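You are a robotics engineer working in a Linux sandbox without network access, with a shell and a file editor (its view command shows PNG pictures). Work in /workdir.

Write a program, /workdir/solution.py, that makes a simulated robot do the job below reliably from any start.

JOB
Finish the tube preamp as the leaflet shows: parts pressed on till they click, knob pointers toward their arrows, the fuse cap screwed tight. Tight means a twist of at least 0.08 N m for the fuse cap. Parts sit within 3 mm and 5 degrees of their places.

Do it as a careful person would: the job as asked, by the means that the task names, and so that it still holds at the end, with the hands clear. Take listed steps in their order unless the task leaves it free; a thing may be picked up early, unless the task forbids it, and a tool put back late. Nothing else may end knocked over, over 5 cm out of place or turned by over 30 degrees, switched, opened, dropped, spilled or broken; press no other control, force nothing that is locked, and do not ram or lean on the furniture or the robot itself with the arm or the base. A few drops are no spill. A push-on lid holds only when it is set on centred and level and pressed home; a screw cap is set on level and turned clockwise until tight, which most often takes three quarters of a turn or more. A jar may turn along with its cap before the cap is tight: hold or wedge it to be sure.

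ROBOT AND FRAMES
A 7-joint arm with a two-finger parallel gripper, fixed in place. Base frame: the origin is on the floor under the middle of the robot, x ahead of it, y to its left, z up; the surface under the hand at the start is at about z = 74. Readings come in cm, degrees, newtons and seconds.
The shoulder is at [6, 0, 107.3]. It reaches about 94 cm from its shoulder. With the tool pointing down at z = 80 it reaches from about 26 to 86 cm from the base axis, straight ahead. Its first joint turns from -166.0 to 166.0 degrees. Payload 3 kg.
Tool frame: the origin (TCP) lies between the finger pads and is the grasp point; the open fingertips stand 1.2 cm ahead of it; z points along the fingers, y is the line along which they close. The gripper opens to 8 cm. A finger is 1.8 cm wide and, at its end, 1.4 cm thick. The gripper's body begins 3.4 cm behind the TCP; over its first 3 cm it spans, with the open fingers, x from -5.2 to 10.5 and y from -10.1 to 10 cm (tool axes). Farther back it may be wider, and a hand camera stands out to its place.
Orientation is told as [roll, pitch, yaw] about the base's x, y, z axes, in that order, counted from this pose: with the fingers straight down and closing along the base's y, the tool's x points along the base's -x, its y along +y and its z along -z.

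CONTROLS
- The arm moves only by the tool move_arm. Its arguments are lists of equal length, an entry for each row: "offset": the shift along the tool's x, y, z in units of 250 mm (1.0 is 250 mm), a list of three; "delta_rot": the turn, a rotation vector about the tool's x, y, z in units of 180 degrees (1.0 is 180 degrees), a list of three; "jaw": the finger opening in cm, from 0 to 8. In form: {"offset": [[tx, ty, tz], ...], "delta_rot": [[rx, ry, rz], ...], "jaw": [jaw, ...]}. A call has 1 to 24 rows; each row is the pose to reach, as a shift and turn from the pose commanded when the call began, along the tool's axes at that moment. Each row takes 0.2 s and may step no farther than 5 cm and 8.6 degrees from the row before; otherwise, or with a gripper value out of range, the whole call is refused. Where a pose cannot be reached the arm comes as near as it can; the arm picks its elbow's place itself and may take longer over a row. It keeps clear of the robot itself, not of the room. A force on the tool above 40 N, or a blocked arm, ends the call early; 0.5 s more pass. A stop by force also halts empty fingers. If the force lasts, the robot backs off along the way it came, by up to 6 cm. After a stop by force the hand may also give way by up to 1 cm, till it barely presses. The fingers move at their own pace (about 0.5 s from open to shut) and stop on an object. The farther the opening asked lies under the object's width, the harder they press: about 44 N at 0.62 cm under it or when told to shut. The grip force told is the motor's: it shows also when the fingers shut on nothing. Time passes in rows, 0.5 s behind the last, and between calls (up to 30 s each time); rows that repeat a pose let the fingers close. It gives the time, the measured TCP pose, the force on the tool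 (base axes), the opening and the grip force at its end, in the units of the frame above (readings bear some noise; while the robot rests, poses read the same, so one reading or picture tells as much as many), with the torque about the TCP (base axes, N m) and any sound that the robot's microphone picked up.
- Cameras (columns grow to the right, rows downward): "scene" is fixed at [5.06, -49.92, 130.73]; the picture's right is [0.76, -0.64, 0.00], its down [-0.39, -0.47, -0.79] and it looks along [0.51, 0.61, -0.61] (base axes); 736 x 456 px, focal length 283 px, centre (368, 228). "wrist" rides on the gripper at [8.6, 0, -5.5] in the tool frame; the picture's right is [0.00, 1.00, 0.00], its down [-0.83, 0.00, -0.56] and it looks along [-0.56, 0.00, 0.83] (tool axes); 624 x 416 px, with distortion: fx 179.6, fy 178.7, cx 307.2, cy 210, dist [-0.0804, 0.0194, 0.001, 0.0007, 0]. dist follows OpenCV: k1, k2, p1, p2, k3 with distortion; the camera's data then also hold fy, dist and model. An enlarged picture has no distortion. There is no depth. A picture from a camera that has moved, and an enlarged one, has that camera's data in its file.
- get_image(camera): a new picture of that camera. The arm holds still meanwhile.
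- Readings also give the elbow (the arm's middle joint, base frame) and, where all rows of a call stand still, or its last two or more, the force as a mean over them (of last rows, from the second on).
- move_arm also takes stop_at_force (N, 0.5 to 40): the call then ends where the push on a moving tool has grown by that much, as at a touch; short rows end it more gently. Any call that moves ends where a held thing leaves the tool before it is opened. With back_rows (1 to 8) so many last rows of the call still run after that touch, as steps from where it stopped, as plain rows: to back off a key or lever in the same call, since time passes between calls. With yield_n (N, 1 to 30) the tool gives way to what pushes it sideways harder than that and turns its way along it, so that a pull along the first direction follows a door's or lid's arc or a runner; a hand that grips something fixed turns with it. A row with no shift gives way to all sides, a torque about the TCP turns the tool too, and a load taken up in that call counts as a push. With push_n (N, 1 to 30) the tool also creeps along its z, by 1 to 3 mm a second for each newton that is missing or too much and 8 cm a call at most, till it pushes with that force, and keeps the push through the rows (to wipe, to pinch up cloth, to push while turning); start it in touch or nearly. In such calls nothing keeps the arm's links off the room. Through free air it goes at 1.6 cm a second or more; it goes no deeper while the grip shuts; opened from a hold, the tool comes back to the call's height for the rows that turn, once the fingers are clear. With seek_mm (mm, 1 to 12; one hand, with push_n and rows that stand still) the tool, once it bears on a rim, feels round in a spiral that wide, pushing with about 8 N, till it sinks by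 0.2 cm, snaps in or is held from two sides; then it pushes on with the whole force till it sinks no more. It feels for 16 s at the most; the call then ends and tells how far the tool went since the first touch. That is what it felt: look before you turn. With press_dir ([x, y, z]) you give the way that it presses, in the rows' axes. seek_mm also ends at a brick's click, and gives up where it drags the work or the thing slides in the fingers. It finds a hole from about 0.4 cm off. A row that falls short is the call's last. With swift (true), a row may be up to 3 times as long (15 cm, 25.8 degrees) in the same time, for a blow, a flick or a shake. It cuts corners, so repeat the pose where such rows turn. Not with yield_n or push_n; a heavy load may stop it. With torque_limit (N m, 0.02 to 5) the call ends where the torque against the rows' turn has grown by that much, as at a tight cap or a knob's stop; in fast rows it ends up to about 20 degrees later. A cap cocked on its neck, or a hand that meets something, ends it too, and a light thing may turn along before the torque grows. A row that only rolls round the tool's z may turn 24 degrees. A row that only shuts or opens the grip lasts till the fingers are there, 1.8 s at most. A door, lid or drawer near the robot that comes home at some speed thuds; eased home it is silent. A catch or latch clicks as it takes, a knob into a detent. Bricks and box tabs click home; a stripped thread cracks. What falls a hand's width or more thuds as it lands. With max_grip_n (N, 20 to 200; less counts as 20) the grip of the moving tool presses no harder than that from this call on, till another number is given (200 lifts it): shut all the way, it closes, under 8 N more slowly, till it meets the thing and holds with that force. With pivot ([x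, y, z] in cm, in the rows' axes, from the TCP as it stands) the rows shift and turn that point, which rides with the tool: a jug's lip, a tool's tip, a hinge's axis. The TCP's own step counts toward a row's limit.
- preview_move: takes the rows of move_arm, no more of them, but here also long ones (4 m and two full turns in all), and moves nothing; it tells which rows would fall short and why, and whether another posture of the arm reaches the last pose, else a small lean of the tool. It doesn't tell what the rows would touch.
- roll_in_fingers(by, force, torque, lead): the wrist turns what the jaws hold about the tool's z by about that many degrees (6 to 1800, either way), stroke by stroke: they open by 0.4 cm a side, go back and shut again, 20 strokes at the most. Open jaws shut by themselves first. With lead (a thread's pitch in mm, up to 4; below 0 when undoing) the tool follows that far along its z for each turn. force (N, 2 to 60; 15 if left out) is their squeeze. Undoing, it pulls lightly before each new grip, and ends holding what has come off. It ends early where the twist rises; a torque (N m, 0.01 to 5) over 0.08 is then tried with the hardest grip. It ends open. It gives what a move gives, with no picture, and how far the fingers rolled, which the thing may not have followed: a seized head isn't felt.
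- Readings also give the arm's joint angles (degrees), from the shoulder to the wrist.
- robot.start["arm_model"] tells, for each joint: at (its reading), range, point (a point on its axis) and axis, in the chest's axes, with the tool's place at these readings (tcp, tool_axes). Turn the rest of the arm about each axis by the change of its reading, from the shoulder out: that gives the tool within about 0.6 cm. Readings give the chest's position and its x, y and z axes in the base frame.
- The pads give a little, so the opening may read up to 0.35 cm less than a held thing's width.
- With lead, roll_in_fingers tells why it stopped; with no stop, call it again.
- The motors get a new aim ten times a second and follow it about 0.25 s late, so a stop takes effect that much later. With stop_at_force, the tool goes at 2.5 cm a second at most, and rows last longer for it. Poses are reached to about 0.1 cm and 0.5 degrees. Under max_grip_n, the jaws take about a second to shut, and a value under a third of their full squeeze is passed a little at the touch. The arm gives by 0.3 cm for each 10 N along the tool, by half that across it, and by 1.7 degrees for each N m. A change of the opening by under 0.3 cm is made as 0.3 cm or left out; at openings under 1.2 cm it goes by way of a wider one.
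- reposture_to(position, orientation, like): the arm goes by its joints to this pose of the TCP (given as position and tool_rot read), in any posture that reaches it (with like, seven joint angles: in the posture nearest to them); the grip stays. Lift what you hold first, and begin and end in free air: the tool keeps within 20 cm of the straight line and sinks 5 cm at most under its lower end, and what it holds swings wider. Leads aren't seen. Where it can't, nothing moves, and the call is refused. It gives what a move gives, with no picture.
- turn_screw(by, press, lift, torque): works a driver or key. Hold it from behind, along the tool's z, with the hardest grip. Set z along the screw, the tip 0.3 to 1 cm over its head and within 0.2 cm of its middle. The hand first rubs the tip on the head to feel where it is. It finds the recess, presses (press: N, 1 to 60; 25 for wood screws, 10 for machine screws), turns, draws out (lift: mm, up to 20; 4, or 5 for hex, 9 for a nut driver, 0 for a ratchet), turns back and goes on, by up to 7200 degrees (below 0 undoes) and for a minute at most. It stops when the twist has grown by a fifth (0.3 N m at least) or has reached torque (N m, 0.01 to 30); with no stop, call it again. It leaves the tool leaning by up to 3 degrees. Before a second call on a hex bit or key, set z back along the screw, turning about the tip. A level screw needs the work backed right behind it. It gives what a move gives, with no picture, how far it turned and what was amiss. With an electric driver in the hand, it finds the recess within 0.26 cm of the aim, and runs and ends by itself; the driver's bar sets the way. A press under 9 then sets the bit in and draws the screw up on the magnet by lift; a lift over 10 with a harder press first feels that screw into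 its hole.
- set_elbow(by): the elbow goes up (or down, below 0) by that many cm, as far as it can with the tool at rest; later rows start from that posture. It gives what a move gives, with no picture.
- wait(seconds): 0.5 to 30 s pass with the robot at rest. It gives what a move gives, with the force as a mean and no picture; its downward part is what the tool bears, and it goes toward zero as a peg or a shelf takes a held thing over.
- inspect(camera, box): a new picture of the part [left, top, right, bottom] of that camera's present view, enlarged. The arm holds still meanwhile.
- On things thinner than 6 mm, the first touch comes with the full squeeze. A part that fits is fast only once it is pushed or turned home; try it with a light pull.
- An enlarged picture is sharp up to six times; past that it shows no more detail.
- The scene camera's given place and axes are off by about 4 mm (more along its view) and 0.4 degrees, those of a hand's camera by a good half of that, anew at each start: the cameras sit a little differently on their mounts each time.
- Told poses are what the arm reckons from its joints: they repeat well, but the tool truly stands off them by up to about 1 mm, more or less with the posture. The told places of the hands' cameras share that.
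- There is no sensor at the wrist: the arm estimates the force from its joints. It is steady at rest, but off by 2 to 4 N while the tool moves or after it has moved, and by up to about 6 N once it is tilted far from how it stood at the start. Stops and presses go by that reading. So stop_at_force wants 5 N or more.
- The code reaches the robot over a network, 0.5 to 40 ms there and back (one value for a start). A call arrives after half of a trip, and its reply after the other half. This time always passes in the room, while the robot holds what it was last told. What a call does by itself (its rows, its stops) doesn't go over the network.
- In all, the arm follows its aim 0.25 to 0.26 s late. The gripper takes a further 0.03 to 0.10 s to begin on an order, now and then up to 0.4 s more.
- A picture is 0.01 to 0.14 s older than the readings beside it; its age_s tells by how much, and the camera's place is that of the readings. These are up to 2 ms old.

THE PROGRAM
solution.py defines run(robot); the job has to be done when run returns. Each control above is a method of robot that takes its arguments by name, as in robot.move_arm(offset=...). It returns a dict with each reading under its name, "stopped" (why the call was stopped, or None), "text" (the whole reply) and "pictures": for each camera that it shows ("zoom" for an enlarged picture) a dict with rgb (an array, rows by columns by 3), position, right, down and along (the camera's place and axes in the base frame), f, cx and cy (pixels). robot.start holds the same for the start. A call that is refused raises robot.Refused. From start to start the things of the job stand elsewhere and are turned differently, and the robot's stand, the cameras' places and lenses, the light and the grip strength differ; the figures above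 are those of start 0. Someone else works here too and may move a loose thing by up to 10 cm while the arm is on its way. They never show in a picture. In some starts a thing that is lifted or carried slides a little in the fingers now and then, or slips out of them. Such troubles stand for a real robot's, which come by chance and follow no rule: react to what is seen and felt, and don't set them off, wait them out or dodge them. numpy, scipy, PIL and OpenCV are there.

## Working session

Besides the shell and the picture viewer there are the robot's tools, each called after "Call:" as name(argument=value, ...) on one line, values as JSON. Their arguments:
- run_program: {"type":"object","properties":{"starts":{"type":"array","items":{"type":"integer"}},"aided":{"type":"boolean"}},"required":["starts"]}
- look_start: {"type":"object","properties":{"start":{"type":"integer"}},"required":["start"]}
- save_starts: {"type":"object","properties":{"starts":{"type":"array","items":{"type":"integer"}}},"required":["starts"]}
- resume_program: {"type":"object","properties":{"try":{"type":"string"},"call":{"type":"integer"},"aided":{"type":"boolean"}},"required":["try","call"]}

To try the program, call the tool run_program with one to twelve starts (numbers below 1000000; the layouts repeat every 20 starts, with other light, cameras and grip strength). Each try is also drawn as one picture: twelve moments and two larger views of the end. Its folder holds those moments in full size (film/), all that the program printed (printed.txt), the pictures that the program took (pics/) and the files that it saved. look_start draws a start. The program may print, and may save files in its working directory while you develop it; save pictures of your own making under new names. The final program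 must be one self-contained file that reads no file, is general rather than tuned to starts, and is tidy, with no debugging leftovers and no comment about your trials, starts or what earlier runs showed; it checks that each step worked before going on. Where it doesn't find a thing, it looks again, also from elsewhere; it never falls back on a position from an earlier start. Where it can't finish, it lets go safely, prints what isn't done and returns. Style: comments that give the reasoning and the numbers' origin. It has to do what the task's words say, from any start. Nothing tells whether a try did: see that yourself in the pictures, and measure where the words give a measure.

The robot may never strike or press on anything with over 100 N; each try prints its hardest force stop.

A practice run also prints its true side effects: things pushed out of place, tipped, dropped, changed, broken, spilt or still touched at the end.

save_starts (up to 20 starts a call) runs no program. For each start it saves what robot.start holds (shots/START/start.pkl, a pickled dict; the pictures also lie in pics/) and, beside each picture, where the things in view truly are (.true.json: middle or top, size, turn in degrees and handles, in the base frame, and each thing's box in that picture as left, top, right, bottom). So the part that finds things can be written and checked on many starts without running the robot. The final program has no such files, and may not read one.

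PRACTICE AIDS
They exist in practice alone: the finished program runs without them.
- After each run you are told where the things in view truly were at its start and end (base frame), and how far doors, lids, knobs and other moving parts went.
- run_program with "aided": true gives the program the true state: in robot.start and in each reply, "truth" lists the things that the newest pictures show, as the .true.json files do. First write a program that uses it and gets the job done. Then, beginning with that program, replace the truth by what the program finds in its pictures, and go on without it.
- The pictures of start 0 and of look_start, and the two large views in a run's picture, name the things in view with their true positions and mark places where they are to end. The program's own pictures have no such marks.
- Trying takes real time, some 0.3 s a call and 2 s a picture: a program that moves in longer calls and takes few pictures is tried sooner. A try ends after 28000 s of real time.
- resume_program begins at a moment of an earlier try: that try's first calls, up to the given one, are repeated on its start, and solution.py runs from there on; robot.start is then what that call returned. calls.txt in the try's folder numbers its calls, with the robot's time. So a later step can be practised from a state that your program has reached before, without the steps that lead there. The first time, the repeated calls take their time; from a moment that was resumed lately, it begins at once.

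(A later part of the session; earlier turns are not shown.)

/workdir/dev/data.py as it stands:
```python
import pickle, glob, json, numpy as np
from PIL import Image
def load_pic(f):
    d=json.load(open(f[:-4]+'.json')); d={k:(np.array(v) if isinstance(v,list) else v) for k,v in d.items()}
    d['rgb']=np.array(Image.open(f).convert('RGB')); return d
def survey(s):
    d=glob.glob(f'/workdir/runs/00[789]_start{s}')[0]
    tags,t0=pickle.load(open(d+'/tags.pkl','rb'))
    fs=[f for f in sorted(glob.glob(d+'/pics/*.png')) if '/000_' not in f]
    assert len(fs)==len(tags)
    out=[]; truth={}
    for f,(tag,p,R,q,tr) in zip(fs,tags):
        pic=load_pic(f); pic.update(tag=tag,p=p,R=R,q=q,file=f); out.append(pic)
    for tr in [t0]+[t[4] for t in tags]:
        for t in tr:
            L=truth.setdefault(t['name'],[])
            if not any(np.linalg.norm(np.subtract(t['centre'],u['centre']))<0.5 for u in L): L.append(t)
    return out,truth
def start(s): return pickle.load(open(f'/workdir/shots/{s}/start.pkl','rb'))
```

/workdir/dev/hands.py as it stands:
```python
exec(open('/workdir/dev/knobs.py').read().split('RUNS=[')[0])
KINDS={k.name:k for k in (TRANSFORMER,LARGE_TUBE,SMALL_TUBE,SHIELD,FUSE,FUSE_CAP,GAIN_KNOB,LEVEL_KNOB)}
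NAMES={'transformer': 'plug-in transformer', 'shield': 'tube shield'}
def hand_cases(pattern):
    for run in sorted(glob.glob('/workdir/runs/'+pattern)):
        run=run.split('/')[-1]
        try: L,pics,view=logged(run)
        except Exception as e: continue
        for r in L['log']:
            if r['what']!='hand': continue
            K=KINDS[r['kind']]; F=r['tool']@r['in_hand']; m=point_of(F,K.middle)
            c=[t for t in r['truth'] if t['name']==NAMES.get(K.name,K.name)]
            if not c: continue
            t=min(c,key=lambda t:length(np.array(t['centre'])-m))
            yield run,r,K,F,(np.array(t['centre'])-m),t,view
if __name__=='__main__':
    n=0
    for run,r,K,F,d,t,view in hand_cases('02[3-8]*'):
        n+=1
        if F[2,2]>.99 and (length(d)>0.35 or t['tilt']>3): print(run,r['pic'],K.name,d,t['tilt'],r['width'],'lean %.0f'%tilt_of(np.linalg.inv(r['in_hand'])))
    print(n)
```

```bash
cd /workdir; cat src/70_looking.py
```

```text
# ---------------------------------------------------------------------------------------------
# Getting about and looking
# ---------------------------------------------------------------------------------------------

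class GiveUp(Exception):
    """The job cannot be finished."""


FLAT = np.array([1, 1, 1e-3, 1e-3, 1e-3, 3])  # the spread of a thing that only slides and turns
SURE = 0.4  # close views of a part fit it to 0.45 or more, and clutter to less than this

# Where to look first for the parts that stand in the trays: the foot, in the tray's frame.
STOCK = [(FITTINGS_TRAY, TRANSFORMER, (7.5, 3.2, 0.8)), (FITTINGS_TRAY, LARGE_TUBE, (7.5, -3.4, 0.8)),
         (FITTINGS_TRAY, GAIN_KNOB, (0, 3.2, 0.5)), (FITTINGS_TRAY, LEVEL_KNOB, (-7, 3.2, 0.5)),
         (FITTINGS_TRAY, FUSE_CAP, (-1, -3.4, 0.5)), (FITTINGS_TRAY, FUSE, (-8.5, -3.4, 0.5)),
         *[(TUBE_TRAY, SHIELD, (x, -3.2, 0.5)) for x in (-7.5, -0.5, 6.5)]]


class Scout:
    """Moves the hand about the bench and keeps the world in step with what the camera sees."""

    def __init__(self, robot):
        self.arm, self.world = Arm(robot), World()
        self.planner = Planner(self.arm, self.world)

    def check_hold(self):
        """Notices a part that has slipped out: the fingers have closed past its width."""
        arm, world = self.arm, self.world
        if world.held and arm.width < world.grip.width - min(0.6, world.grip.width / 2):
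            part, world.held = world.held, None
            part.frame, part.lost = arm.tool @ world.in_hand, True
            raise Trouble(f"the {part.kind.name} slipped out of the fingers")

    def travel(self, goal, joints=None):
        arm = self.arm
        if joints is None:
            joints = arm.model.solve(goal[None])[0][0]
        route = self.planner.route(goal, joints)
        if route is None:
            raise Trouble("there is no clear way for the hand")
        top, across, last = route
        if arm.misses(top, 0.3, 2):
            arm.move(top, 2.5)
            self.check_hold()
        arm.follow(across)
        self.check_hold()
        if arm.misses(across[-1], 1, 3):
            # The arm has run into a joint's limit. A change of posture may sink by 5 and
            # swing wide, so it is made well above everything.
            arm.move(at_least(arm.tool, TABLE + 30), 2.5)
            high = at_least(across[-1], TABLE + 30), last
            if not (arm.reposture(*high) or arm.reposture(*arm.home) and arm.reposture(*high)):
                raise Trouble("the arm cannot change its posture")
        arm.move(goal, 2.5)
        self.check_hold()
        if arm.misses(goal, 1, 3):
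            raise Trouble("the hand did not get where it was sent")

    def look(self, point, radius):
        """A view in which a held part counts as hiding what is behind it."""
        world, view = self.world, self.arm.look(point, radius)
        if world.held:
            view.hand += [solid.at(self.arm.tool @ world.in_hand) for solid in world.held.kind.solids]
        return view

    def views_of(self, points, distance, count, targets, without=None, avoid=()):
        """Pictures of the targets (point, radius) from each of `count` sides of the points."""
        views = []
        for tool, joints in self.planner.viewpoints(points, distance, count, without, avoid):
            self.travel(tool, joints)
            views += [self.look(*target) for target in targets]
        if not views:
            raise Trouble("the camera cannot be brought to look there")
        return views

    def close_views(self, point, radius, count=2, without=None, avoid=()):
        points = point + grid((-1.5, 1.5), (-1.5, 1.5), [0.8])
        return self.views_of(points, 17, count, [(point, radius)], without, avoid)

    def scan(self, centre, span, count=3, avoid=()):
        """Pictures that cover the bench within `span` of a point, at 0.07 cm a pixel or finer."""
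        centre = np.r_[centre[:2], TABLE + 1]
        tiles = int(np.ceil(span / 15))
        ticks = (np.arange(tiles) - (tiles - 1) / 2) * 2 * span / tiles * 0.85
        targets = [(centre + offset, span / tiles * 1.1) for offset in grid(ticks, ticks, [0])]
        rim = centre + 0.8 * span * spin(Z, np.arange(0, 360, 30)) @ X
        return self.views_of(rim, 20 + 0.6 * span, count, targets, avoid=avoid)

    def find_bench(self):
        """From the scene camera; failing that, from a sweep of the wrist camera as well."""
        arm = self.arm
        views = [View(arm.robot.start["pictures"]["scene"], np.zeros(6))]
        for turn in (0, 35, -70, None):
            frame, likeness = match_fixture(BENCH, views, pose(place=(40, 0, TABLE)), 70, 2,
                                            range(0, 360, 5))
            if likeness > 0.42:
                self.world.place(BENCH, frame)
                # Till it is measured, the leaflet is kept clear of as if it stood well forward.
                self.world.place(LEAFLET, frame @ pose(place=(15, 0, 0)))
                return
            if turn is None:
                raise GiveUp("the bench is not in sight")
            arm.move(pose(spin(Z, turn)) @ arm.tool, 3)
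            views.append(self.look(point_of(arm.tool @ arm.lens, 30 * Z), 99))

    def place_fixture(self, fixture, views, guess, span, step, yaws):
        """Matches and fits a fixture within `span` of a guess, with more pictures if need be."""
        for attempt in range(3):
            frame, likeness = match_fixture(fixture, views, guess, span + 4 * attempt, step, yaws)
            if likeness > 0.25:
                return self.world.place(fixture, fit(fixture, frame, views, FLAT, WIDE_REACHES)[0])
            views = views + self.scan(guess[:3, 3], 25, 1, [view.eye for view in views])
        raise GiveUp(f"the {fixture.name} is not in sight")

    def follow_fixtures(self, views):
        """Takes a new place for the chassis or a tray where the views fit that clearly better."""
        for fixture in (CHASSIS, TUBE_TRAY, FITTINGS_TRAY):
            old = self.world.fixtures[fixture]
            if plan_view(views, carry(old, grid((-8, 0, 8), (-5, 5), [fixture.level])))[1].mean() > 0.6:
                new, likeness = match_fixture(fixture, views, old, 13, 0.6, range(-45, 46, 3))
                new, share = fit(fixture, new, views, FLAT, WIDE_REACHES)
                if likeness > 0.3 and share > 1.3 * fit(fixture, old, views, FLAT / 20, [0.07])[1]:
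                    self.world.place(fixture, new)

    def measure_light(self, views):
        """The light's tint, from the bare wood in front of the leaflet and beside the mat."""
        wood = np.vstack([grid(np.arange(3, 15), np.arange(-40, 40, 2), [0.2]),
                          grid(np.arange(-30, 0, 2), [-22, -20, -18, 34, 36, 38], [0.2])])
        wood, solids = carry(self.world.fixtures[BENCH], wood), self.world.solids()
        tones = [view.sample(view.project(wood))[view.shows(wood, solids)] for view in views]
        self.arm.light[:] = np.median(np.vstack(tones), 0) / WOOD

    def measure_chassis(self):
        """Fits the chassis from four sides, which also tells how the camera sits on its mount."""
        world = self.world
        for _ in range(3):
            frame = world.fixtures[CHASSIS]
            views = self.views_of(carry(frame, grid((-10, 10), (-6, 6), [DECK + 2])), 21, 4,
                                  [(point_of(frame, DECK * Z), 12)])
            self.place_fixture(CHASSIS, views, frame, 13, 0.7, range(0, 360, 5))
            mount = self.arm.mount.copy()
            frame, share = fit(CHASSIS, world.fixtures[CHASSIS], views, FLAT,
                               (0.3, 0.3, 0.2, 0.2, 0.1, 0.1, 0.05, 0.03), world.on_deck(),
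                               calibrate=True)
            if share > 0.45:
                return world.place(CHASSIS, frame)
            self.arm.mount[:] = mount
        raise GiveUp("the chassis cannot be made out")

    def chassis_in_place(self, socket):
        """Checks the chassis's pose by one picture of a socket."""
        world, old = self.world, self.world.fixtures[CHASSIS]
        view = self.look(world.seat(socket, 1)[:3, 3], 8)
        new, share = fit(CHASSIS, old, [view], FLAT / 3, (0.3, *FINE_REACHES), world.on_deck())
        # In place, over 0.6 of its marks meet an edge, and one view puts it within 0.1.
        return share > 0.45 and length(point_of(new - old, (*socket, 0))) < 0.2

    def take_stock(self, tray, views):
        """Fits a tray and the parts that belong in it; any that is not there counts as lost."""
        world = self.world
        self.place_fixture(tray, views, world.fixtures[tray], 13, 0.5, range(-30, 31, 3))
        parts = [Part(kind, world.fixtures[tray] @ pose(place=foot))
                 for holder, kind, foot in STOCK if holder is tray]
        world.parts += parts
        for part in parts:
            part.frame, sure = fit_standing(part.kind, part.frame, views, world.solids(part))
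            part.lost = sure < 0.3

    def survey(self):
        world = self.world
        self.find_bench()
        bench, views = world.fixtures[BENCH], []
        for y in (-22, 22):
            views += self.views_of(carry(bench, grid((-20, 15), (y - 18, y + 18), [1])), 40, 1,
                                   [(point_of(bench, (-3, y + aside, 1)), 24) for aside in (-10, 10)])
        self.place_fixture(BENCH, views, bench, 4, 0.7, range(-6, 7))
        for fixture, place, span, step, yaws in (
                (CHASSIS, (0, 0, 0), 25, 0.7, range(0, 360, 5)),
                (TUBE_TRAY, (0, 25, 0), 15, 0.5, range(-30, 31, 3)),
                (FITTINGS_TRAY, (0, -25, 0), 15, 0.5, range(-30, 31, 3)),
                (LEAFLET, (19, 0, 0), 6, 0.3, range(-10, 11))):
            self.place_fixture(fixture, views, world.fixtures[BENCH] @ pose(place=place),
                               span, step, yaws)
        self.measure_light(views)
        self.measure_chassis()
        fittings = self.scan(world.fixtures[FITTINGS_TRAY][:3, 3], 14, 2)
        self.take_stock(FITTINGS_TRAY, fittings)
        # The small tubes have rolled out of their rack, as far as 21 from the tray's middle.
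        tubes = self.scan(world.fixtures[TUBE_TRAY][:3, 3], 25)
        self.take_stock(TUBE_TRAY, tubes)
        world.place(BENCH, fit(BENCH, world.fixtures[BENCH], views + fittings + tubes, FLAT,
                               WIDE_REACHES, world.solids()[1:])[0])
        world.parts += [Part(SMALL_TUBE, world.fixtures[TUBE_TRAY], lost=True) for _ in range(3)]
        self.pick_out(SMALL_TUBE, tubes, world.fixtures[TUBE_TRAY][:3, 3], 26, SURE)

    def identify(self, part, views, point):
        """The likeliest pose of a part near a point, and how sure it is.

        It may lie or stand about, or have dropped onto or into a free socket of its kind.
        """
        world, kind, solids = self.world, part.kind, self.world.solids(part)
        seats = [world.seat(socket, height) for other, socket in STEPS
                 if other is kind and world.installed(kind, socket) in (None, part)
                 for height in np.linspace(kind.home, kind.rim, 4)]
        found = pin_down(kind, views, point, 2.5, solids)
        found += [fit_standing(kind, seat, views, solids) for seat in seats
                  if length(seat[:2, 3] - point[:2]) < 2.5]
        for index, (frame, sure) in enumerate(found):
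            blanks = sum(length(point_of(frame, kind.middle) - blank) < 1 for blank in world.blanks)
            found[index] = frame, sure - 0.08 * blanks
        return max(found, key=lambda fitted: fitted[1], default=(None, 0.0))

    def examine(self, part, point, enough):
        """Looks closely for a part near a point, and notes its pose if that is sure enough."""
        kind, solids = part.kind, self.world.solids(part)
        radius = kind.height / 2 + 2.4
        views = self.close_views(point, radius, 2, part)
        frame, sure = self.identify(part, views, point)
        if enough - 0.12 < sure < SURE + 0.1:  # a third side settles a doubt
            point = point_of(frame, kind.middle)
            views += self.close_views(point, radius, 1, part, [view.eye for view in views])
            frame, sure = self.identify(part, views, point)
        if sure > enough:
            frame = at_rest(kind, read_ends(frame, views, solids) if kind is FUSE_CAP else frame, solids)
            if kind.pointer and frame[2, 2] > UPRIGHT:
                frame = fit_standing(kind, frame, views, solids)[0]
            part.frame, part.lost = frame, False

    def pick_out(self, kind, views, centre, span, enough):
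        """Spots the lost parts of a kind in wide views, and examines the likeliest spots."""
        tried = []
        for frame, sure in spot_parts(kind, views, centre, span, self.world.solids(), 80, 1.5):
            lost = [part for part in self.world.loose(kind) if part.lost]
            middle = point_of(frame, kind.middle)
            if not lost or sure < 0.15 or len(tried) == 7:
                break
            if (all(length(middle - other) > 1.8 for other in tried)
                    and fits_in(kind, frame, self.world.solids())):
                tried.append(middle)
                self.examine(lost[0], middle, enough)

    def find(self, part):
        """Finds a lost part: where it was, else ever wider round there, else on the whole bench.

        Against a ground of its own tone a part fits worse, so less is asked as the search goes on.
        """
        world, kind = self.world, part.kind
        last = part.middle
        floor = floor_under(last[None, :2], world.solids())[0]
        last[2] = min(last[2], floor + kind.height / 2 + 0.8)
        self.examine(part, last, SURE)
        areas = sorted(carry(world.fixtures[BENCH], grid((-22, 8), (-40, 0, 40), [0])),
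                       key=lambda area: length(area - last))
        searches = [(last, 14, SURE), (last, 25, 0.33), *[(area, 26, 0.33) for area in areas],
                    (last, 14, 0.25), *[(area, 26, 0.25) for area in areas]]
        while part.lost and searches:
            centre, span, enough = searches.pop(0)
            views = self.scan(centre, span)
            self.follow_fixtures(views)
            self.pick_out(kind, views, centre, span, enough)
        if part.lost:
            raise GiveUp(f"a {kind.name} is nowhere in sight")
```

```bash
cd /workdir; cat src/80_job.py; cat dev/trace.py dev/exp_scatter.py dev/exp_drop.py
```

```text
# ---------------------------------------------------------------------------------------------
# The job
# ---------------------------------------------------------------------------------------------

GRIP_FORCE = 45  # holds against the hardest press, and does no harm to glass
LIGHT_PUSH = 9  # clear of the force reading's wander, and too little to force anything
TIGHT = 0.12  # N m: half as much again as is asked of the cap
GIVE = np.array([0.015, 0.015, 0.03])  # how far the arm gives for each N, by the manual
POINTER_ERROR = 2.5  # half of what is allowed; a pointer is read to within 1 degree
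SEEN = 0.3  # a single view fits a part that is there to 0.45 or more, and bare ground to 0.2


class Builder(Scout):
    """Takes the parts, and sets them down or installs them."""

    def refit(self, part):
        """A part's pose by one picture from where the hand is, and whether it is as expected."""
        kind, solids = part.kind, self.world.solids(part)
        views = [self.look(part.middle, kind.height / 2 + 2)]
        if part.upright:
            frame, sure = fit_standing(kind, part.frame, views, solids)
        else:
            frame, sure = fit_part(kind, part.frame, views, solids, spread=LOOSE / 3)
        return frame, (sure > SEEN and length(point_of(frame, kind.middle) - part.middle) < 0.5
                       and length(turn_between(part.frame, frame)) < 12)

    def grasp(self, part, grip):
        arm, world, kind = self.arm, self.world, part.kind
        arm.jaw = grip.opening
        taking, out, in_hand = grip.taking, way_out(grip.taking), np.linalg.inv(grip.pose)
        self.travel(shifted(taking, HOVER * out))
        frame, as_expected = self.refit(part)  # it may have been moved since it was last seen
        if not as_expected and not part.confirmed:
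            before, part.lost = part.middle, True
            self.find(part)
            part.confirmed = length(part.middle - before) < 0.3
            raise Trouble(f"the {kind.name} was not as it had been seen")
        if as_expected and part.upright:
            taking = shifted(taking, (frame - part.frame)[:3, 3])
            in_hand, part.frame = in_hand @ pose(spin(Z, turn_between(part.frame, frame)[2])), frame
        part.confirmed = False
        there = arm.feel_to(shifted(taking, 1.5 * out)) and arm.feel_to(taking)
        if there:
            if kind is FUSE and not part.upright:  # so thin that the fingertips have to touch down
                self.touch_down(shifted(taking, -0.4 * Z))
            arm.set_jaw(0, max_grip_n=GRIP_FORCE)
        # The pads give by up to 0.35; a crooked part reads wider.
        if not there or not grip.width - 0.4 < arm.width < max(grip.width, 2 * kind.radius) + 0.6:
            part.lost = True
            if there:
                world.blanks.append(part.middle)
            self.let_go(grip.opening)
            raise Trouble(f"the fingers did not get hold of the {kind.name}")
        # The fingers centre the part along y, but not across that.
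        missed = (taking[:3, 3] - arm.tool[:3, 3]) @ arm.tool[:3, :3]
        world.held, world.grip, world.in_hand = part, grip, shifted(in_hand, missed * (1, 0, 1))

    def take(self, part, grip):
        self.grasp(part, grip)
        self.rise()
        self.check_hold()

    def touch_down(self, goal):
        """Moves in rows so short that it ends within a few newtons of a touch."""
        self.arm.move(goal, 0.12, stop_at_force=7)

    def rise(self):
        """Draws the hand up, at first slowly."""
        arm = self.arm
        for way, step in ((2.5, 0.5), (HOVER - 2.5, 1.5)):
            if not arm.move(shifted(arm.tool, way * way_out(arm.tool)), step):
                return

    def let_go(self, opening):
        self.arm.set_jaw(opening)
        self.world.held = None
        self.rise()

    def follow_slide(self):
        """Corrects the held part's pose in the fingers if a picture shows that it has slid.

        Between flat pads it can only slide along them and swivel about their normal. Both run
        partly along the camera's sight, so they are measured to no better than 0.2 and 4
        degrees, and to twice that on a part that is held from the side.
        """
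        arm, world = self.arm, self.world
        kind, expected = world.held.kind, arm.tool @ world.in_hand
        view = arm.look(point_of(expected, kind.middle), kind.height / 2 + 1.5)
        fits = [fit(kind, shifted(expected, -sunk * Z), [view], (0.3, 0.05, 0.3, 0.3, 5, 0.3),
                    (0.3, *FINE_REACHES), about=arm.tool) for sunk in np.arange(0, 2.1, 0.25)]
        # The true pose meets a third more edges than a wrong one, on average.
        seen, sure = max(fits, key=lambda fitted: fitted[1] * (1.15 if fitted is fits[0] else 1))
        slide = max(length((seen - expected)[:3, 3]) / 0.35,
                    length(turn_between(expected, seen)) / 5.5)
        if sure < SEEN or slide < 1 + world.grip.lean / 70:
            return False
        world.in_hand = np.linalg.inv(arm.tool) @ seen
        return True

    def holding_at(self, frame):
        """The tool's pose that has the held part at a pose."""
        return frame @ np.linalg.inv(self.world.in_hand)

    def bring_over(self, socket, height):
        """Carries the held part to that height over a socket, till neither it nor the chassis
        has shifted on the way; returns the pose that it is to be lowered to."""
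        measured = False
        for _ in range(6):
            goal = self.planner.goal_of_held(socket)
            self.travel(self.holding_at(shifted(goal, height * Z)))
            if not measured and not self.chassis_in_place(socket):
                self.measure_chassis()
                measured = True
            elif not self.follow_slide():
                return goal
        raise Trouble(f"the {self.world.held.kind.name} could not be lined up")

    def set_down(self, goal):
        arm, world, part = self.arm, self.world, self.world.held
        self.travel(self.holding_at(shifted(goal, 3 * Z)))
        arm.feel_to(self.holding_at(shifted(goal, 0.5 * Z)))
        self.touch_down(self.holding_at(shifted(goal, -0.8 * Z)))
        self.check_hold()
        part.frame = shifted(goal, (arm.tool @ world.in_hand - goal)[:3, 3] * (1, 1, 0))
        self.let_go(world.grip.opening + 0.6)
        # It may roll; and which way a knob points, or which end of the cap is up, is best seen now.
        part.lost = not part.upright or part.kind.squat

    def put_aside(self):
        """Frees the hand after a mishap, after which the part is looked at afresh."""
        part = self.world.held
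        self.set_down(self.planner.goal_of_held(None))
        part.lost = True

    def install(self, socket):
        arm, world, part, kind = self.arm, self.world, self.world.held, self.world.held.kind
        # Its foot first meets the socket, or what stands in it already.
        entry = max([kind.rim] + [other.kind.home + other.kind.height for other in world.parts
                                  if other.socket == socket]) - kind.home
        goal = self.bring_over(socket, max(entry + 1.5, 6))
        arm.feel_to(self.holding_at(shifted(goal, (entry + 0.6) * Z)))
        self.check_hold()
        arm.settle(self.holding_at(shifted(goal, (entry + 0.5) * Z)))
        self.check_hold()
        since = len(arm.sounds)
        home = self.lower_in(goal, since) and (kind in (FUSE, FUSE_CAP) or self.press_home(since))
        # Loaded, the arm would jump when the fingers open.
        arm.move(shifted(arm.tool, GIVE * arm.force))
        if not home:
            arm.move(shifted(arm.tool, (entry + 2) * Z), 0.5)
            self.check_hold()
            raise Trouble(f"the {kind.name} did not go home")
        tight = kind is not FUSE_CAP or self.screw_tight()
        part.frame = goal
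        self.let_go(world.grip.opening)
        if not tight or arm.heard("pop", since):  # the sound of a part that comes off again
            part.lost = True
            raise Trouble(f"the {kind.name} is not fast")
        if kind is FUSE or kind.pointer:
            self.check_seated(part)
        part.socket = socket

    def push(self, rows, force, relief=0.0, **options):
        """Presses straight down, however the tool leans, with its aim shifted by `relief`."""
        arm = self.arm
        arm.follow(np.tile(shifted(arm.tool, relief), (rows, 1, 1)), push_n=force,
                   press_dir=(-arm.tool[2, :3]).tolist(), **options)
        self.check_hold()

    def lower_in(self, goal, since):
        """Lowers the held part into its socket, feeling for the hole where it bears on the rim;
        returns whether it has clicked, or come to rest more than half way in."""
        def height():
            return (self.arm.tool @ self.world.in_hand - goal)[2, 3]

        kind, searches = self.world.held.kind, 0
        while searches < 3 and not self.arm.heard("snap", since):
            before = height()
            self.push(int(np.clip(before / 0.35 + 3, 4, 20)), LIGHT_PUSH)  # it creeps 0.35 a row
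            if before - height() < 0.3:
                if height() < (kind.rim - kind.home) / 2:
                    return True
                self.push(3, LIGHT_PUSH, seek_mm=4)
                searches += 1
            if height() < -1.5:  # there is no socket under it
                break
        return self.arm.heard("snap", since)

    def press_home(self, since):
        """Presses ever harder till the part clicks."""
        arm = self.arm
        for force in (16, 20, 24, 27, 30):
            if not arm.heard("snap", since):
                # Under load the arm strays sideways, which would jam the part.
                self.push(8, force, GIVE * arm.force * (1, 1, 0))
        # The push ends at 30 N; each 0.1 farther adds about 3 N, short of the stop at 40.
        for _ in range(2):
            if not arm.heard("snap", since):
                arm.move(shifted(arm.tool, -0.1 * Z))
                arm.stay(3)
        return arm.heard("snap", since)

    def screw_tight(self):
        """Turns the cap, which takes about three turns, till the wrist feels the twist asked."""
        arm = self.arm
        for _ in range(4):
            arm.note(arm.robot.roll_in_fingers(by=700, force=20, torque=TIGHT, lead=1.2))
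            if arm.stopped and "twist" in arm.stopped:
                return True
        return False

    def check_seated(self, part):
        """Looks at what no click tells: that the fuse has stayed in, and where a knob points."""
        seat = part.frame
        frame, as_expected = self.refit(part)
        if not as_expected:
            part.lost, part.socket = True, None
            self.find(part)
            frame = part.frame
            if not part.upright or length((frame - seat)[:3, 3] * (1, 1, 0.5)) > 0.4:
                raise Trouble(f"the {part.kind.name} did not stay in its socket")
        part.frame = pose(frame[:3, :3], seat[:3, 3])

    def pointer_error(self, knob):
        return bearing_of(knob.frame[:3, 0] @ self.world.fixtures[CHASSIS][:3, :3])

    def aim_pointer(self, knob):
        """Turns an installed knob, which may have twisted in the fingers, toward its arrow."""
        arm, world = self.arm, self.world
        move = self.planner.upright_move(knob, knob.socket, 0, world.solids(knob))
        if move is None or move.socket is None:
            raise Trouble(f"no grip can be had on the {knob.kind.name}")
        self.grasp(knob, move.grip)
        turn = spin(Z, -self.pointer_error(knob))
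        arm.feel_to(pose(turn @ arm.tool[:3, :3], arm.tool[:3, 3]))
        knob.frame = move.goal
        self.let_go(move.grip.opening)
        self.check_seated(knob)
        knob.socket = move.socket

    def advance(self, kind, socket):
        """Makes one move toward a socket or, with none given, toward standing the parts up."""
        world = self.world
        for part in world.loose():
            if part.lost:
                self.find(part)

        def urgency(part):
            """What has dropped only gets harder to reach as the chassis fills."""
            room = clearance(world.solids(part)[1:], part.middle[None] + Z, 9)
            return part.middle[2] > TABLE + DECK + 0.2, not part.upright, room

        parts = [part for part in world.loose(kind) if socket or not part.upright]
        for part in sorted(parts, key=urgency, reverse=True):
            if move := self.planner.next_move(part, socket):
                self.take(move.part, move.grip)
                return self.install(socket) if move.socket else self.set_down(move.goal)
        for part in parts:
            part.lost = True  # it may have been seen wrongly
        if parts:
            raise Trouble(f"no grip can be had on the {kind.name}")

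    def attempt(self, action, *arguments):
        """Does something that may go wrong; what a mishap leaves in the hand is set down."""
        for _ in range(4):
            try:
                return action(*arguments)
            except Trouble as trouble:
                print(f"Trying again: {trouble}.")
            if not self.world.held:
                return None
            action, arguments = self.put_aside, ()
        raise GiveUp(f"the {self.world.held.kind.name} cannot be set down")

    def done(self, kind, socket):
        part = self.world.installed(kind, socket)
        return part and not (kind.pointer and abs(self.pointer_error(part)) > POINTER_ERROR)

    def work(self):
        world = self.world
        self.survey()
        # The tubes that lie about are stood up first, while nothing tall is on the chassis.
        for _ in range(20):
            if any(part.lost or not part.upright for part in world.loose(SMALL_TUBE)):
                self.attempt(self.advance, SMALL_TUBE, None)
        for kind, socket in STEPS:
            for _ in range(15):
                if not world.installed(kind, socket):
                    self.attempt(self.advance, kind, socket)
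                elif not self.done(kind, socket):
                    self.attempt(self.aim_pointer, world.installed(kind, socket))
            if not self.done(kind, socket):
                raise GiveUp(f"the {kind.name} cannot be installed")

    def withdraw(self):
        """Raises the hand clear. What it still holds is first lowered till it bears, and left."""
        arm = self.arm
        if self.world.held:
            arm.feel_to(shifted(arm.tool, (TABLE - arm.tool[2, 3]) * Z))
            self.let_go(self.world.grip.opening)
        arm.move(at_least(arm.tool, TABLE + 24), 2.5)


def run(robot):
    builder = Builder(robot)
    try:
        builder.work()
    except (GiveUp, Trouble, robot.Refused) as reason:
        print(f"Stopping: {reason}.")
    builder.withdraw()
    missing = [kind.name for kind, socket in STEPS if not builder.done(kind, socket)]
    print("Not installed: " + ", ".join(missing) if missing else "The preamp is finished.")
# ---- development tracing (never part of the final file)
import pickle as _pk, time as _time, traceback as _tb
np.set_printoptions(precision=2, suppress=True, linewidth=200)
_LOG = []; _T = {'truth': [], 'n': 0, 'pics': 0, 't': 0, 'b': None}
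_out = open('trace.txt', 'w')
def say(*a): print(*a, file=_out, flush=True)
_NAMES = {'transformer': 'plug-in transformer', 'shield': 'tube shield'}
def yaw_of(f): return bearing_of(f[:3, 0])
def true_of(kind, frame):
    m = point_of(frame, kind.middle); c = [t for t in _T['truth'] if t['name'] == _NAMES.get(kind.name, kind.name)]
    if not c: return 'no truth'
    t = min(c, key=lambda t: length(np.array(t['centre']) - m)); d = np.array(t['centre']) - m
    return 'true-est %s tilt %s/%.0f' % (d, t['tilt'], np.degrees(np.arccos(np.clip(frame[2, 2], -1, 1)))) + (' yaw %s/%.1f' % (t['yaw'], yaw_of(frame)) if kind.pointer else '')
class Spy:
    def __init__(s, r): s.r = r; s.start = r.start; s.Refused = r.Refused
    def __getattr__(s, name):
        def call(**kw):
            r = getattr(s.r, name)(**kw); _T['n'] += 1; _T['t'] = r.get('time_s', _T['t']); _T['last'] = r
            if name == 'inspect': _T['pics'] += 1; _T['truth'] = r.get('truth', [])
            elif r['stopped'] or r.get('heard') or name != 'move_arm' or 'push_n' in kw:
                b = _T['b']; h = (b.arm.tool @ b.world.in_hand)[2, 3] + r['position'][2] - b.arm.tool[2, 3] if b.world.held else 0
                say('     .', _T['n'], name if name != 'move_arm' else '', {k: v for k, v in kw.items() if k not in ('offset', 'delta_rot', 'jaw', 'press_dir', 'position', 'orientation', 'like')}, r['position'], 'foot %.2f' % h, 'F', r.get('mean force', r['force']), 'w', r['gripper_width'], (r['stopped'] or '')[:90], r.get('heard', ''), (r.get('fingers rolled'), r.get('ft_torque')) if name == 'roll_in_fingers' else '')
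            return r
        return call
def wrap_method(cls, name, before=None, after=None):
    f = getattr(cls, name)
    def g(self, *a, **k):
        if before: before(self, *a, **k)
        r = f(self, *a, **k)
        if after: after(self, r, *a, **k)
        return r
    setattr(cls, name, g)
def wrap_function(name, after):
    f = globals()[name]
    def g(*a, **k):
        r = f(*a, **k); after(r, *a, **k); return r
    globals()[name] = g
def stamp(): return '[c%d p%d t%.0f]' % (_T['n'], _T['pics'], _T['t'])
def _take(s, part, grip): say(stamp(), 'TAKE', part.kind.name, part.middle, 'ends' if grip.width > 4 else 'lean %.0f' % grip.lean, 'tilt %.0f short %.2f open %.2f room %.2f' % (tilt_of(grip.taking), length(grip.pose[:2, 3]), grip.opening, grip.room))
wrap_method(Builder, 'take', _take)
wrap_method(Builder, 'set_down', lambda s, g: say(stamp(), ' SET DOWN', 'upright' if g[2, 2] > .9 else 'lying', g[:3, 3]))
wrap_method(Builder, 'install', lambda s, so: say(stamp(), ' INSTALL', so))
wrap_method(Builder, 'refit', None, lambda s, r, p: say('    refit', p.kind.name, r[1], 'shift', point_of(r[0], p.kind.middle) - p.middle, 'turn %.1f' % length(turn_between(p.frame, r[0])), true_of(p.kind, r[0])))
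def _before_slide(s): _T['in_hand'] = s.world.in_hand
def _inhand(s, r):
    w = s.world; k = w.held.kind; T = s.arm.tool; H = _T['in_hand']
    say('    in hand: width', s.arm.width, 'SLID %s %s' % ((w.in_hand - H)[:3, 3], turn_between(H, w.in_hand)) if r else '', true_of(k, T @ w.in_hand))
    _LOG.append(dict(what='hand', pic=_T['pics'], kind=k.name, tool=T, in_hand=H, width=s.arm.width, truth=_T['truth']))
wrap_method(Builder, 'follow_slide', _before_slide, _inhand)
wrap_method(Scout, 'chassis_in_place', None, lambda s, r, so: say('    chassis NOT in place') if not r else None)
wrap_method(Scout, 'examine', None, lambda s, r, part, point, e: say(stamp(), '  examine', part.kind.name, point, not part.lost, true_of(part.kind, part.frame) if not part.lost else ''))
wrap_method(Arm, 'follow', None, lambda s, r, tools, **k: say('     ! follow short', s.stopped, s.joints, 'miss', tools[-1, :3, 3] - s.tool[:3, 3], turn_between(s.tool, tools[-1])) if not k and s.misses(tools[-1], 1, 2) else None)
wrap_method(Scout, 'scan', lambda s, c, span, *a: say(stamp(), '  scan', c, span))
wrap_method(Arm, 'look', None, lambda s, r, *a: _LOG.append(dict(what='pic', point=a[0], pic=_T['pics'], tool=s.tool, width=s.width, truth=_T['truth'], parts=[(p.kind.name, p.frame, p.lost, p.socket, p is _T['b'].world.held) for p in _T['b'].world.parts])))
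wrap_method(Scout, 'identify', None, lambda s, r, part, v, p: say('    identify %.2f' % r[1], len(v), point_of(r[0], part.kind.middle) if r[1] else '', true_of(part.kind, r[0]) if r[1] else ''))
wrap_method(Scout, 'take_stock', None, lambda s, r, *a: say('    stock lost:', [p.kind.name for p in s.world.parts if p.lost]))
_init = Scout.__init__
def _new_init(s, robot): _T['b'] = s; _init(s, robot)
Scout.__init__ = _new_init
wrap_method(Trouble, '__init__', lambda s, *a: say(stamp(), 'TROUBLE', *a))
_run = run
def run(robot):
    t = _time.process_time()
    try: _run(Spy(robot))
    except Exception: say('\n'.join(l for l in _tb.format_exc().split('\n') if '^^' not in l and '~~' not in l)[-900:]); print(_tb.format_exc()[-150:])
    b = _T['b']; say(stamp(), 'END cpu %.0f' % (_time.process_time() - t))
    _pk.dump(dict(log=_LOG, mount=b.arm.mount, light=b.arm.light, fixtures={k.name: v for k, v in b.world.fixtures.items()}), open('log.pkl', 'wb'))
# ---- development only: topples parts on purpose and practises standing them up again
def _work(self):
    arm, world = self.arm, self.world
    dice = np.random.default_rng(int(abs(arm.robot.start['position'][0] * 100 + arm.optics['f'] * 1000)))
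    self.survey()
    for kind, socket in _STEPS:
        part = world.loose(kind)[0]
        try:
            if part.lost: self.find(part)
            if part.upright:
                move = self.planner.own_move(part, None, 0, world.solids(part))
                self.take(part, move.grip)
                rests = self.planner.rests(part, True); at = rests[dice.integers(len(rests))][:3, 3]
                for _ in range(30):
                    R = spin(Z, dice.uniform(0, 360)) @ spin(Y, dice.uniform(40, 60)) @ DOWN
                    T = pose(R, at + Z * (kind.height + 3.5))
                    if self.planner.judge(T[None], kind.width, 6, world.solids(part))[0][0] > 0.2: break
                self.travel(T)
                part.frame = arm.tool @ world.in_hand; arm.set_jaw(7); arm.stay(5); world.held = None; self.rise(); part.lost = True
                say('   DROP', kind.name, at)
            for _ in range(7):
                if not world.installed(kind, socket): self.attempt(self.advance, kind, socket)
                elif not self.done(kind, socket): self.attempt(self.aim_pointer, world.installed(kind, socket))
            say('RESULT', kind.name, self.done(kind, socket) and 'DONE', part.upright, part.lost, true_of(kind, part.frame))
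        except (GiveUp, Trouble) as e:
            say('RESULT', kind.name, 'gave up', e)
            if world.held: self.let_go(7)
        if _T['t'] > 2000: break
_STEPS = STEPS[8:]
Builder.work = _work
# ---- development only: lets parts fall on purpose, to practise finding them again
_D = {'left': None, 'dice': None, 'p': 0.4, 'limit': 2600}
def _plan_drop(s, part, grip):
    if _D['dice'] is None: _D['dice'] = np.random.default_rng(int(abs(s.arm.robot.start['position'][0] * 100 + s.arm.optics['f'] * 1000)))
    _D['left'] = None; _D['next'] = int(_D['dice'].uniform(3, 62)) if _D['dice'].random() < _D['p'] * (0.4 if part.kind is SMALL_TUBE and not part.upright else 1) else None
    if _T['t'] > _D['limit']: raise GiveUp('time')
def _arm_drop(s, r, part, grip): _D['left'] = _D['next']
wrap_method(Builder, 'take', _plan_drop)
wrap_method(Builder, 'grasp', None, _arm_drop)
def _check_time(s, *a):
    if _T['t'] > _D['limit']: raise GiveUp('time')
wrap_method(Scout, 'scan', _check_time)
_getattr = Spy.__getattr__
def _dropping(s, name):
    call = _getattr(s, name)
    if name != 'move_arm': return call
    def g(**kw):
        b = _T['b']; n = len(kw['jaw'])
        if not b.world.held or 'push_n' in kw or kw['jaw'][0] > 0: _D['left'] = None
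        if _D['left'] is None or n <= _D['left']:
            if _D['left'] is not None: _D['left'] -= n
            return call(**kw)
        k = _D['left']; _D['left'] = None; w = min(b.arm.width + 1.2, 8)
        pad = lambda rows: (rows + rows[-1:] * 3)[:k + 3]
        r = call(offset=pad(kw['offset']), delta_rot=pad(kw['delta_rot']), jaw=[0.0] * k + [w] * 3)
        call(offset=[[0, 0, 0]] * 2, delta_rot=[[0, 0, 0]] * 2, jaw=[w] * 2)
        r = call(offset=[[0, 0, 0]] * 3, delta_rot=[[0, 0, 0]] * 3, jaw=[0.0] * 3)
        say('   DROP', b.world.held.kind.name, r['position'], 'w', r['gripper_width'])
        r['stopped'] = 'the held thing left the tool'
        return r
    return g
Spy.__getattr__ = _dropping
```

```bash
cd /workdir; cat dev/lib.py dev/test_plan.py; export OMP_NUM_THREADS=1; (timeout 560 python3 dev/test_plan.py > /tmp/plan.txt 2>&1 &) ; ls runs | tail; grep -n "cap" runs/029_start30/trace.txt | head -40
```

```text
import glob, sys, pickle, time
sys.path.insert(0,'/workdir/dev')
for _f in sorted(glob.glob('/workdir/src/*.py')): exec(compile(open(_f).read(),_f,'exec'))
import data
np.set_printoptions(precision=2,suppress=True,linewidth=160)
def draw(view, c, gain=0.7, scale=1, im=None, colour=(255,0,0)):
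    if im is None: im = cv2.resize((255 * np.clip(view.tone,0,1) ** (2*gain)).astype('uint8'), None, fx=scale, fy=scale, interpolation=cv2.INTER_CUBIC)
    for (u, v), row in zip(view.project(c[:, :3]), c):
        if abs(u)+abs(v)<5000: cv2.circle(im, (int(16 * ((u + .5) * scale - .5)), int(16 * ((v + .5) * scale - .5))), 14, colour if row[6] != 2 else (0, 255, 255), -1, cv2.LINE_AA, 4)
    return im
def montage(ims, cols, name='/tmp/a.png'):
    h = max(i.shape[0] for i in ims); w = max(i.shape[1] for i in ims)
    M = np.zeros((h * ((len(ims) + cols - 1) // cols), w * cols, 3), 'uint8')
    for k, i in enumerate(ims): M[k // cols * h:k // cols * h + i.shape[0], k % cols * w:k % cols * w + i.shape[1]] = i
    cv2.imwrite(name, M[..., ::-1])
def show(t): return (255*np.clip(t,0,1)**1.4).astype('uint8')
MOUNTS=pickle.load(open('/workdir/dev/mounts.pkl','rb'))
def mount_of(s):
    m=np.array(MOUNTS[s][3:9]); m[2]-=.047; return m
FIX=pickle.load(open('/workdir/dev/fixtures.pkl','rb'))
TUBES=pickle.load(open('/workdir/dev/tubes.pkl','rb'))
def fixture_solids(s): return [o.at(FIX[s][fx.name]) for fx in (BENCH,CHASSIS,TUBE_TRAY,FITTINGS_TRAY,LEAFLET) for o in fx.solids]
def light_of(s,V,solids):
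    P=carry(FIX[s]['bench'],grid(np.arange(-38,15,2),np.arange(-45,44,2),[0.01]))
    L=carry(np.linalg.inv(FIX[s]['bench']),P); P=P[~((L[:,0]<3)&(L[:,1]>-16)&(L[:,1]<32))]
    return np.median(np.vstack([v.sample(v.project(P[v.shows(P+Z*.2,solids)])) for v in V]),0)/WOOD
RUNS2={int(f.split('start')[1].split('/')[0]):f[:-11] for f in sorted(glob.glob('/workdir/runs/0[12]*/survey.pkl'))}
def survey2(s, tags=None):
    d=RUNS2[s]; S=pickle.load(open(d+'/survey.pkl','rb'))
    fs=[f for f in sorted(glob.glob(d+'/pics/*.png')) if '/000_' not in f]; assert len(fs)==len(S['saved'])
    S['views']={}
    for f,(tag,tool,width,point) in zip(fs,S['saved']):
        if tags and not tag.startswith(tags): continue
        v=View(data.load_pic(f),S['mount'],[o.at(tool) for o in fingers(width)+HAND[:1]],S['light']); v.point=point; v.file=f
        S['views'].setdefault(tag,[]).append(v)
    w=S['world']=World()
    for fx in (BENCH,CHASSIS,TUBE_TRAY,FITTINGS_TRAY,LEAFLET): w.fixtures[fx]=S['fixtures'][fx.name]
    for x in (-7.5, -.5, 6.5): w.parts.append(Part(SHIELD, w.fixtures[TUBE_TRAY] @ pose(place=(x, -3.2, .5))))
    return S
exec(open('/workdir/dev/lib.py').read())
import multiprocessing as mp
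GT=pickle.load(open('/workdir/dev/gt2.pkl','rb'))
class R: pass
def setup(s):
    S=survey2(s,('none',)); w=S['world']; r=R(); r.start=data.start(s%20); arm=Arm(r)
    w.fixtures[BENCH]=w.fixtures[TUBE_TRAY]@pose(place=(0,-25,0)); w.parts+=[Part(SMALL_TUBE,at_rest(SMALL_TUBE,F,w.solids())) for F in GT[s]]
    T=w.fixtures[FITTINGS_TRAY]
    for K,at in ((TRANSFORMER,(7.5,3.2,.8)),(LARGE_TUBE,(7.5,-3.4,.8)),(GAIN_KNOB,(0,3.2,.5)),(LEVEL_KNOB,(-7,3.2,.5)),(FUSE_CAP,(-1,-3.4,.5)),(FUSE,(-8.5,-3.4,.5))):
        w.parts.append(Part(K,T@pose(spin(Z,-90),at)))
    return w,Planner(arm,w)
SOCK={TRANSFORMER:[INPUT],LARGE_TUBE:[V4],SMALL_TUBE:[V1,V2,V3],SHIELD:[V1,V2,V3],FUSE:[HOLDER],FUSE_CAP:[HOLDER],GAIN_KNOB:[GAIN],LEVEL_KNOB:[LEVEL]}
def desc(m):
    g=m.grip; what='seat' if m.socket else 'stand' if m.goal[2,2]>.99 else 'lay'
    return '%s%s%s%s'%('' if m.part.kind is SMALL_TUBE else m.part.kind.name[:2]+':',what,'E' if g.width>4 else '%.0f'%g.lean if g.lean<45 else '','(%.2f)'%g.room if g.room<.05 else '') if not(what=='seat' and g.lean<1 and g.room>.05) else '.'
def apply(w,m):
    m.part.frame=m.goal if m.socket else at_rest(m.part.kind,m.goal,w.solids(m.part)); m.part.socket=m.socket
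def job(s):
    w,P=setup(s); out=[]; t=time.time()
    for n in range(16):
        L=[p for p in w.loose(SMALL_TUBE) if not p.upright]
        if not L: break
        L.sort(key=lambda p:-clearance(w.solids(p)[1:],p.middle[None,None]+Z,9)[0])
        for p in L:
            m=P.next_move(p,None)
            if m: break
        if m is None: out.append('STUCK'); break
        out.append(desc(m)); apply(w,m)
    for K,socks in SOCK.items():
        for so in socks:
            for n in range(4):
                L=w.loose(K); m=P.next_move(L[0],so)
                if m is None: out.append('STUCK '+K.name); L[0].socket=so; break
                out.append(desc(m)); apply(w,m)
                if m.socket: break
    return s,out,time.time()-t
if __name__=='__main__':
  cv2.setNumThreads(1)
  with mp.Pool(2) as pl:
    for s,o,t in pl.imap(job,[int(a) for a in sys.argv[1:]] or list(RUNS2)): print(s,'%.0fs'%t,' '.join(o),flush=True)
027_start21
027_start26
027_start34
027_start37
028_start20
028_start29
029_start22
029_start24
029_start27
029_start30
31:[c182 p38 t234] TAKE fuse cap [ 67.99 -10.58  76.07] lean 10 tilt 10 short 0.00 open 4.62 room 0.35
32:    refit fuse cap True shift [ 0.01  0.02 -0.  ] turn 0.0 true-est [0.01 0.16 0.03] tilt 0/0
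33:   DROP fuse cap [40.27 45.81 74.  ]
36:[c216 p42 t290]   examine fuse cap [40.7  46.2  76.38] False 
40:[c245 p48 t335]   examine fuse cap [51.22 36.89 74.77] False 
43:[c259 p51 t349]   examine fuse cap [45.76 36.1  74.67] False 
46:[c272 p54 t362]   examine fuse cap [46.62 41.56 74.58] False 
49:[c286 p57 t376]   examine fuse cap [41.58 41.55 74.57] False 
52:[c299 p60 t389]   examine fuse cap [41.99 33.02 75.44] False 
55:[c313 p63 t405]   examine fuse cap [48.23 35.24 74.62] False 
58:[c327 p66 t420]   examine fuse cap [43.13 44.7  75.66] False 
62:[c372 p81 t481]   examine fuse cap [61.17 34.7  75.24] True true-est [-17.19  13.58  -0.45] tilt 90/67
63:[c372 p81 t481] TAKE fuse cap [60.69 34.32 75.65] lean 90 tilt 12 short 0.64 open 5.03 room 0.15
64:    refit fuse cap False shift [-0.03 -0.11 -0.07] turn 2.1 true-est [-17.16  13.69  -0.38] tilt 90/65
67:[c391 p85 t507]   examine fuse cap [60.69 34.32 75.65] True true-est [-17.86  13.58  -0.21] tilt 90/91
68:[c391 p85 t507] TROUBLE the fuse cap was not as it had been seen
69:[c391 p85 t507] TAKE fuse cap [61.36 34.32 75.41] lean 90 tilt 2 short 0.65 open 4.56 room 0.01
70:    refit fuse cap False shift [ 0.15 -0.19 -0.17] turn 1.8 true-est [-18.02  13.77  -0.04] tilt 90/91
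72:[c404 p88 t528]   examine fuse cap [61.36 34.32 75.41] True true-est [-17.92  13.6   -0.15] tilt 90/89
73:[c404 p88 t528] TROUBLE the fuse cap was not as it had been seen
74:[c404 p88 t528] TAKE fuse cap [61.42 34.3  75.35] lean 90 tilt 1 short 0.62 open 4.43 room -0.01
75:    refit fuse cap False shift [ 0.04 -0.15 -0.12] turn 0.4 true-est [-17.95  13.75  -0.04] tilt 90/89
76:[c415 p89 t552] TROUBLE the fingers did not get hold of the fuse cap
79:[c430 p92 t569]   examine fuse cap [61.42 34.3  75.35] False 
83:[c457 p98 t611]   examine fuse cap [53.4  26.13 85.36] True true-est [-4.7  20.75 -0.37] tilt 90/20
84:[c457 p98 t611] TROUBLE no grip can be had on the fuse cap
87:[c469 p101 t631]   examine fuse cap [48.2  27.15 75.57] False 
91:[c496 p107 t673]   examine fuse cap [52.3  31.69 75.56] False 
94:[c510 p110 t688]   examine fuse cap [50.74 17.67 75.58] False 
97:[c524 p113 t708]   examine fuse cap [46.31 27.18 75.06] False 
100:[c537 p116 t724]   examine fuse cap [46.32 25.04 75.24] False 
103:[c551 p119 t740]   examine fuse cap [43.58 30.02 74.66] False 
106:[c564 p122 t752]   examine fuse cap [38.63 30.   74.79] False 
109:[c578 p125 t767]   examine fuse cap [51.16 15.73 75.16] False 
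113:[c623 p140 t836]   examine fuse cap [56.18  5.7  75.37] True true-est [-7.59 42.84  0.09] tilt 90/90
114:[c623 p140 t836] TAKE fuse cap [51.09  5.06 75.11] lean 86 tilt 6 short 0.80 open 3.76 room 0.21
115:    refit fuse cap False shift [0.04 0.36 0.02] turn 2.2 true-est [-7.63 42.48  0.07] tilt 90/92
118:[c641 p144 t857]   examine fuse cap [51.09  5.06 75.11] False 
122:[c668 p150 t892]   examine fuse cap [42.79  5.54 74.29] False 
125:[c683 p153 t915]   examine fuse cap [38.    9.98 75.3 ] False 
```

```bash
cd /workdir; cat dev/test_ident.py dev/ident.py; sed -n 33,62p runs/029_start30/trace.txt | cut -c1-170
```

```text
exec(open('/workdir/dev/ident.py').read())
import multiprocessing as mp
def job(a):
    run,k,part=a; out=[]
    for c in [c for c in cases(run) if re.search(sys.argv[1],c['K'].name)][:40][part::4]:
        K=c['K']; V=[c['view'](n) for n in c['ns']]; F,s=S0(c['w']).identify(c['part'],V,c['point']); t=c['t']
        near=bool(t) and length((np.array(t['centre'])-c['point'])[:2])<2.5
        if F is None: out.append((run,c['ns'],K.name,near,0,9,t and t['tilt'],0,c['old'][9:13])); continue
        if K is FUSE_CAP: F=read_ends(F,V,c['w'].solids())
        e=length(np.array(t['centre'])-point_of(F,K.middle)) if t else 99
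        out.append((run,c['ns'],K.name,near,s,e,t and t['tilt'],angle_of(F[2,2]),c['old'][9:13],point_of(F,K.middle)))
    return out
if __name__=='__main__':
    cv2.setNumThreads(1)
    runs=[f.split('/')[-1] for p in sys.argv[2:] for f in sorted(glob.glob('/workdir/runs/'+p))]
    with mp.Pool(2) as pl: R=sum(pl.map(job,[(r,0,k) for r in runs for k in range(4)],1),[])
    for r in sorted(R):
        if r[3] or r[5]<.6 or r[4]>.3: print(r[0][2:],r[1],r[2],'near' if r[3] else 'GHOST' if r[5]>.6 else 'far','%.2f (was %s) err %.2f tilt %s/%.0f'%(r[4],r[8],r[5],r[6],r[7]),r[9] if r[5]>.6 and len(r)>9 else '')
    print('ghosts',np.sort([r[4] for r in R if not r[3] and r[5]>.6]))
# examine() cases of logged runs, for offline tuning of identify
exec(open('/workdir/dev/hands.py').read().split("if __name__")[0])
import re
FX={f.name:f for f in (BENCH,CHASSIS,TUBE_TRAY,FITTINGS_TRAY,LEAFLET)}
def cases(run):
    L,pics,view=logged(run); lines=open(f'/workdir/runs/{run}/trace.txt').read().split('\n'); prev=None
    for i,l in enumerate(lines):
        m=re.match(r'\[c\d+ p(\d+) t\d+\]\s+examine (.*?) \[',l)
        if not m: continue
        n=int(m[1]); K=KINDS[m[2]]; k=int(lines[i-1].split()[2]); ns=list(range(n-k+1,n+1))
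        r=pics[ns[0]]
        if 'point' not in r: continue
        w=World(); w.fixtures={FX[a]:F for a,F in L['fixtures'].items()}
        w.parts=[Part(KINDS[a],F,lost,False,so) for a,F,lost,so,held in r['parts']]
        part=next((p for p in w.parts if p.kind is K and p.lost),None)
        if part is None: continue
        T=[t for q in ns for t in pics[q]['truth'] if t['name']==NAMES.get(K.name,K.name)]
        t=min(T,key=lambda t:length(np.array(t['centre'])-r['point'])) if T else None
        yield dict(run=run,ns=ns,K=K,w=w,part=part,point=r['point'],t=t,view=view,old=lines[i-1].strip())
class S0(Scout):
    def __init__(s,w): s.world=w
   DROP fuse cap [40.27 45.81 74.  ]
    identify 0.33 2 [38.7  45.62 76.24] true-est [ 4.8   2.28 -1.04] tilt 90/88
    identify 0.28 3 [38.62 43.77 74.42] true-est [4.88 4.13 0.78] tilt 90/86
[c216 p42 t290]   examine fuse cap [40.7  46.2  76.38] False 
[c216 p42 t290]   scan [40.7  46.2  76.38] 14
    identify 0.42 2 [50.72 34.87 74.41] true-est [-7.22 13.03  0.79] tilt 90/90
    identify 0.34 3 [50.71 36.2  74.42] true-est [-7.21 11.7   0.78] tilt 90/89
[c245 p48 t335]   examine fuse cap [51.22 36.89 74.77] False 
    identify 0.38 2 [46.44 34.55 76.02] true-est [-2.94 13.35 -0.82] tilt 90/90
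    identify 0.27 3 [45.95 33.4  75.75] true-est [-2.45 14.5  -0.55] tilt 90/82
[c259 p51 t349]   examine fuse cap [45.76 36.1  74.67] False 
    identify 0.29 2 [47.76 41.52 75.36] true-est [-4.26  6.38 -0.16] tilt 90/63
    identify 0.27 3 [48.03 41.56 74.86] true-est [-4.53  6.34  0.34] tilt 90/72
[c272 p54 t362]   examine fuse cap [46.62 41.56 74.58] False 
    identify 0.32 2 [43.16 39.71 76.06] true-est [ 0.34  8.19 -0.86] tilt 90/92
    identify 0.25 3 [43.56 39.18 75.47] true-est [-0.06  8.72 -0.27] tilt 90/9
[c286 p57 t376]   examine fuse cap [41.58 41.55 74.57] False 
    identify 0.45 2 [40.88 34.62 74.49] true-est [ 2.62 13.28  0.71] tilt 90/90
    identify 0.34 3 [38.7  34.63 74.95] true-est [ 4.8  13.27  0.25] tilt 90/90
[c299 p60 t389]   examine fuse cap [41.99 33.02 75.44] False 
    identify 0.39 2 [46.52 34.21 74.73] true-est [-3.02 13.69  0.47] tilt 90/86
    identify 0.34 3 [46.27 34.62 76.02] true-est [-2.77 13.28 -0.82] tilt 90/90
[c313 p63 t405]   examine fuse cap [48.23 35.24 74.62] False 
    identify 0.40 2 [43.58 44.39 74.51] true-est [-0.08  3.51  0.69] tilt 90/91
    identify 0.30 3 [43.11 43.76 74.39] true-est [0.39 4.14 0.81] tilt 90/94
[c327 p66 t420]   examine fuse cap [43.13 44.7  75.66] False 
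[c327 p66 t420]   scan [40.7  46.2  76.38] 25
    identify 0.45 2 [61.41 34.34 75.35] true-est [-17.91  13.56  -0.15] tilt 90/89
    identify 0.39 3 [60.69 34.32 75.49] true-est [-17.19  13.58  -0.29] tilt 90/67
[c372 p81 t481]   examine fuse cap [61.17 34.7  75.24] True true-est [-17.19  13.58  -0.45] tilt 90/67
```

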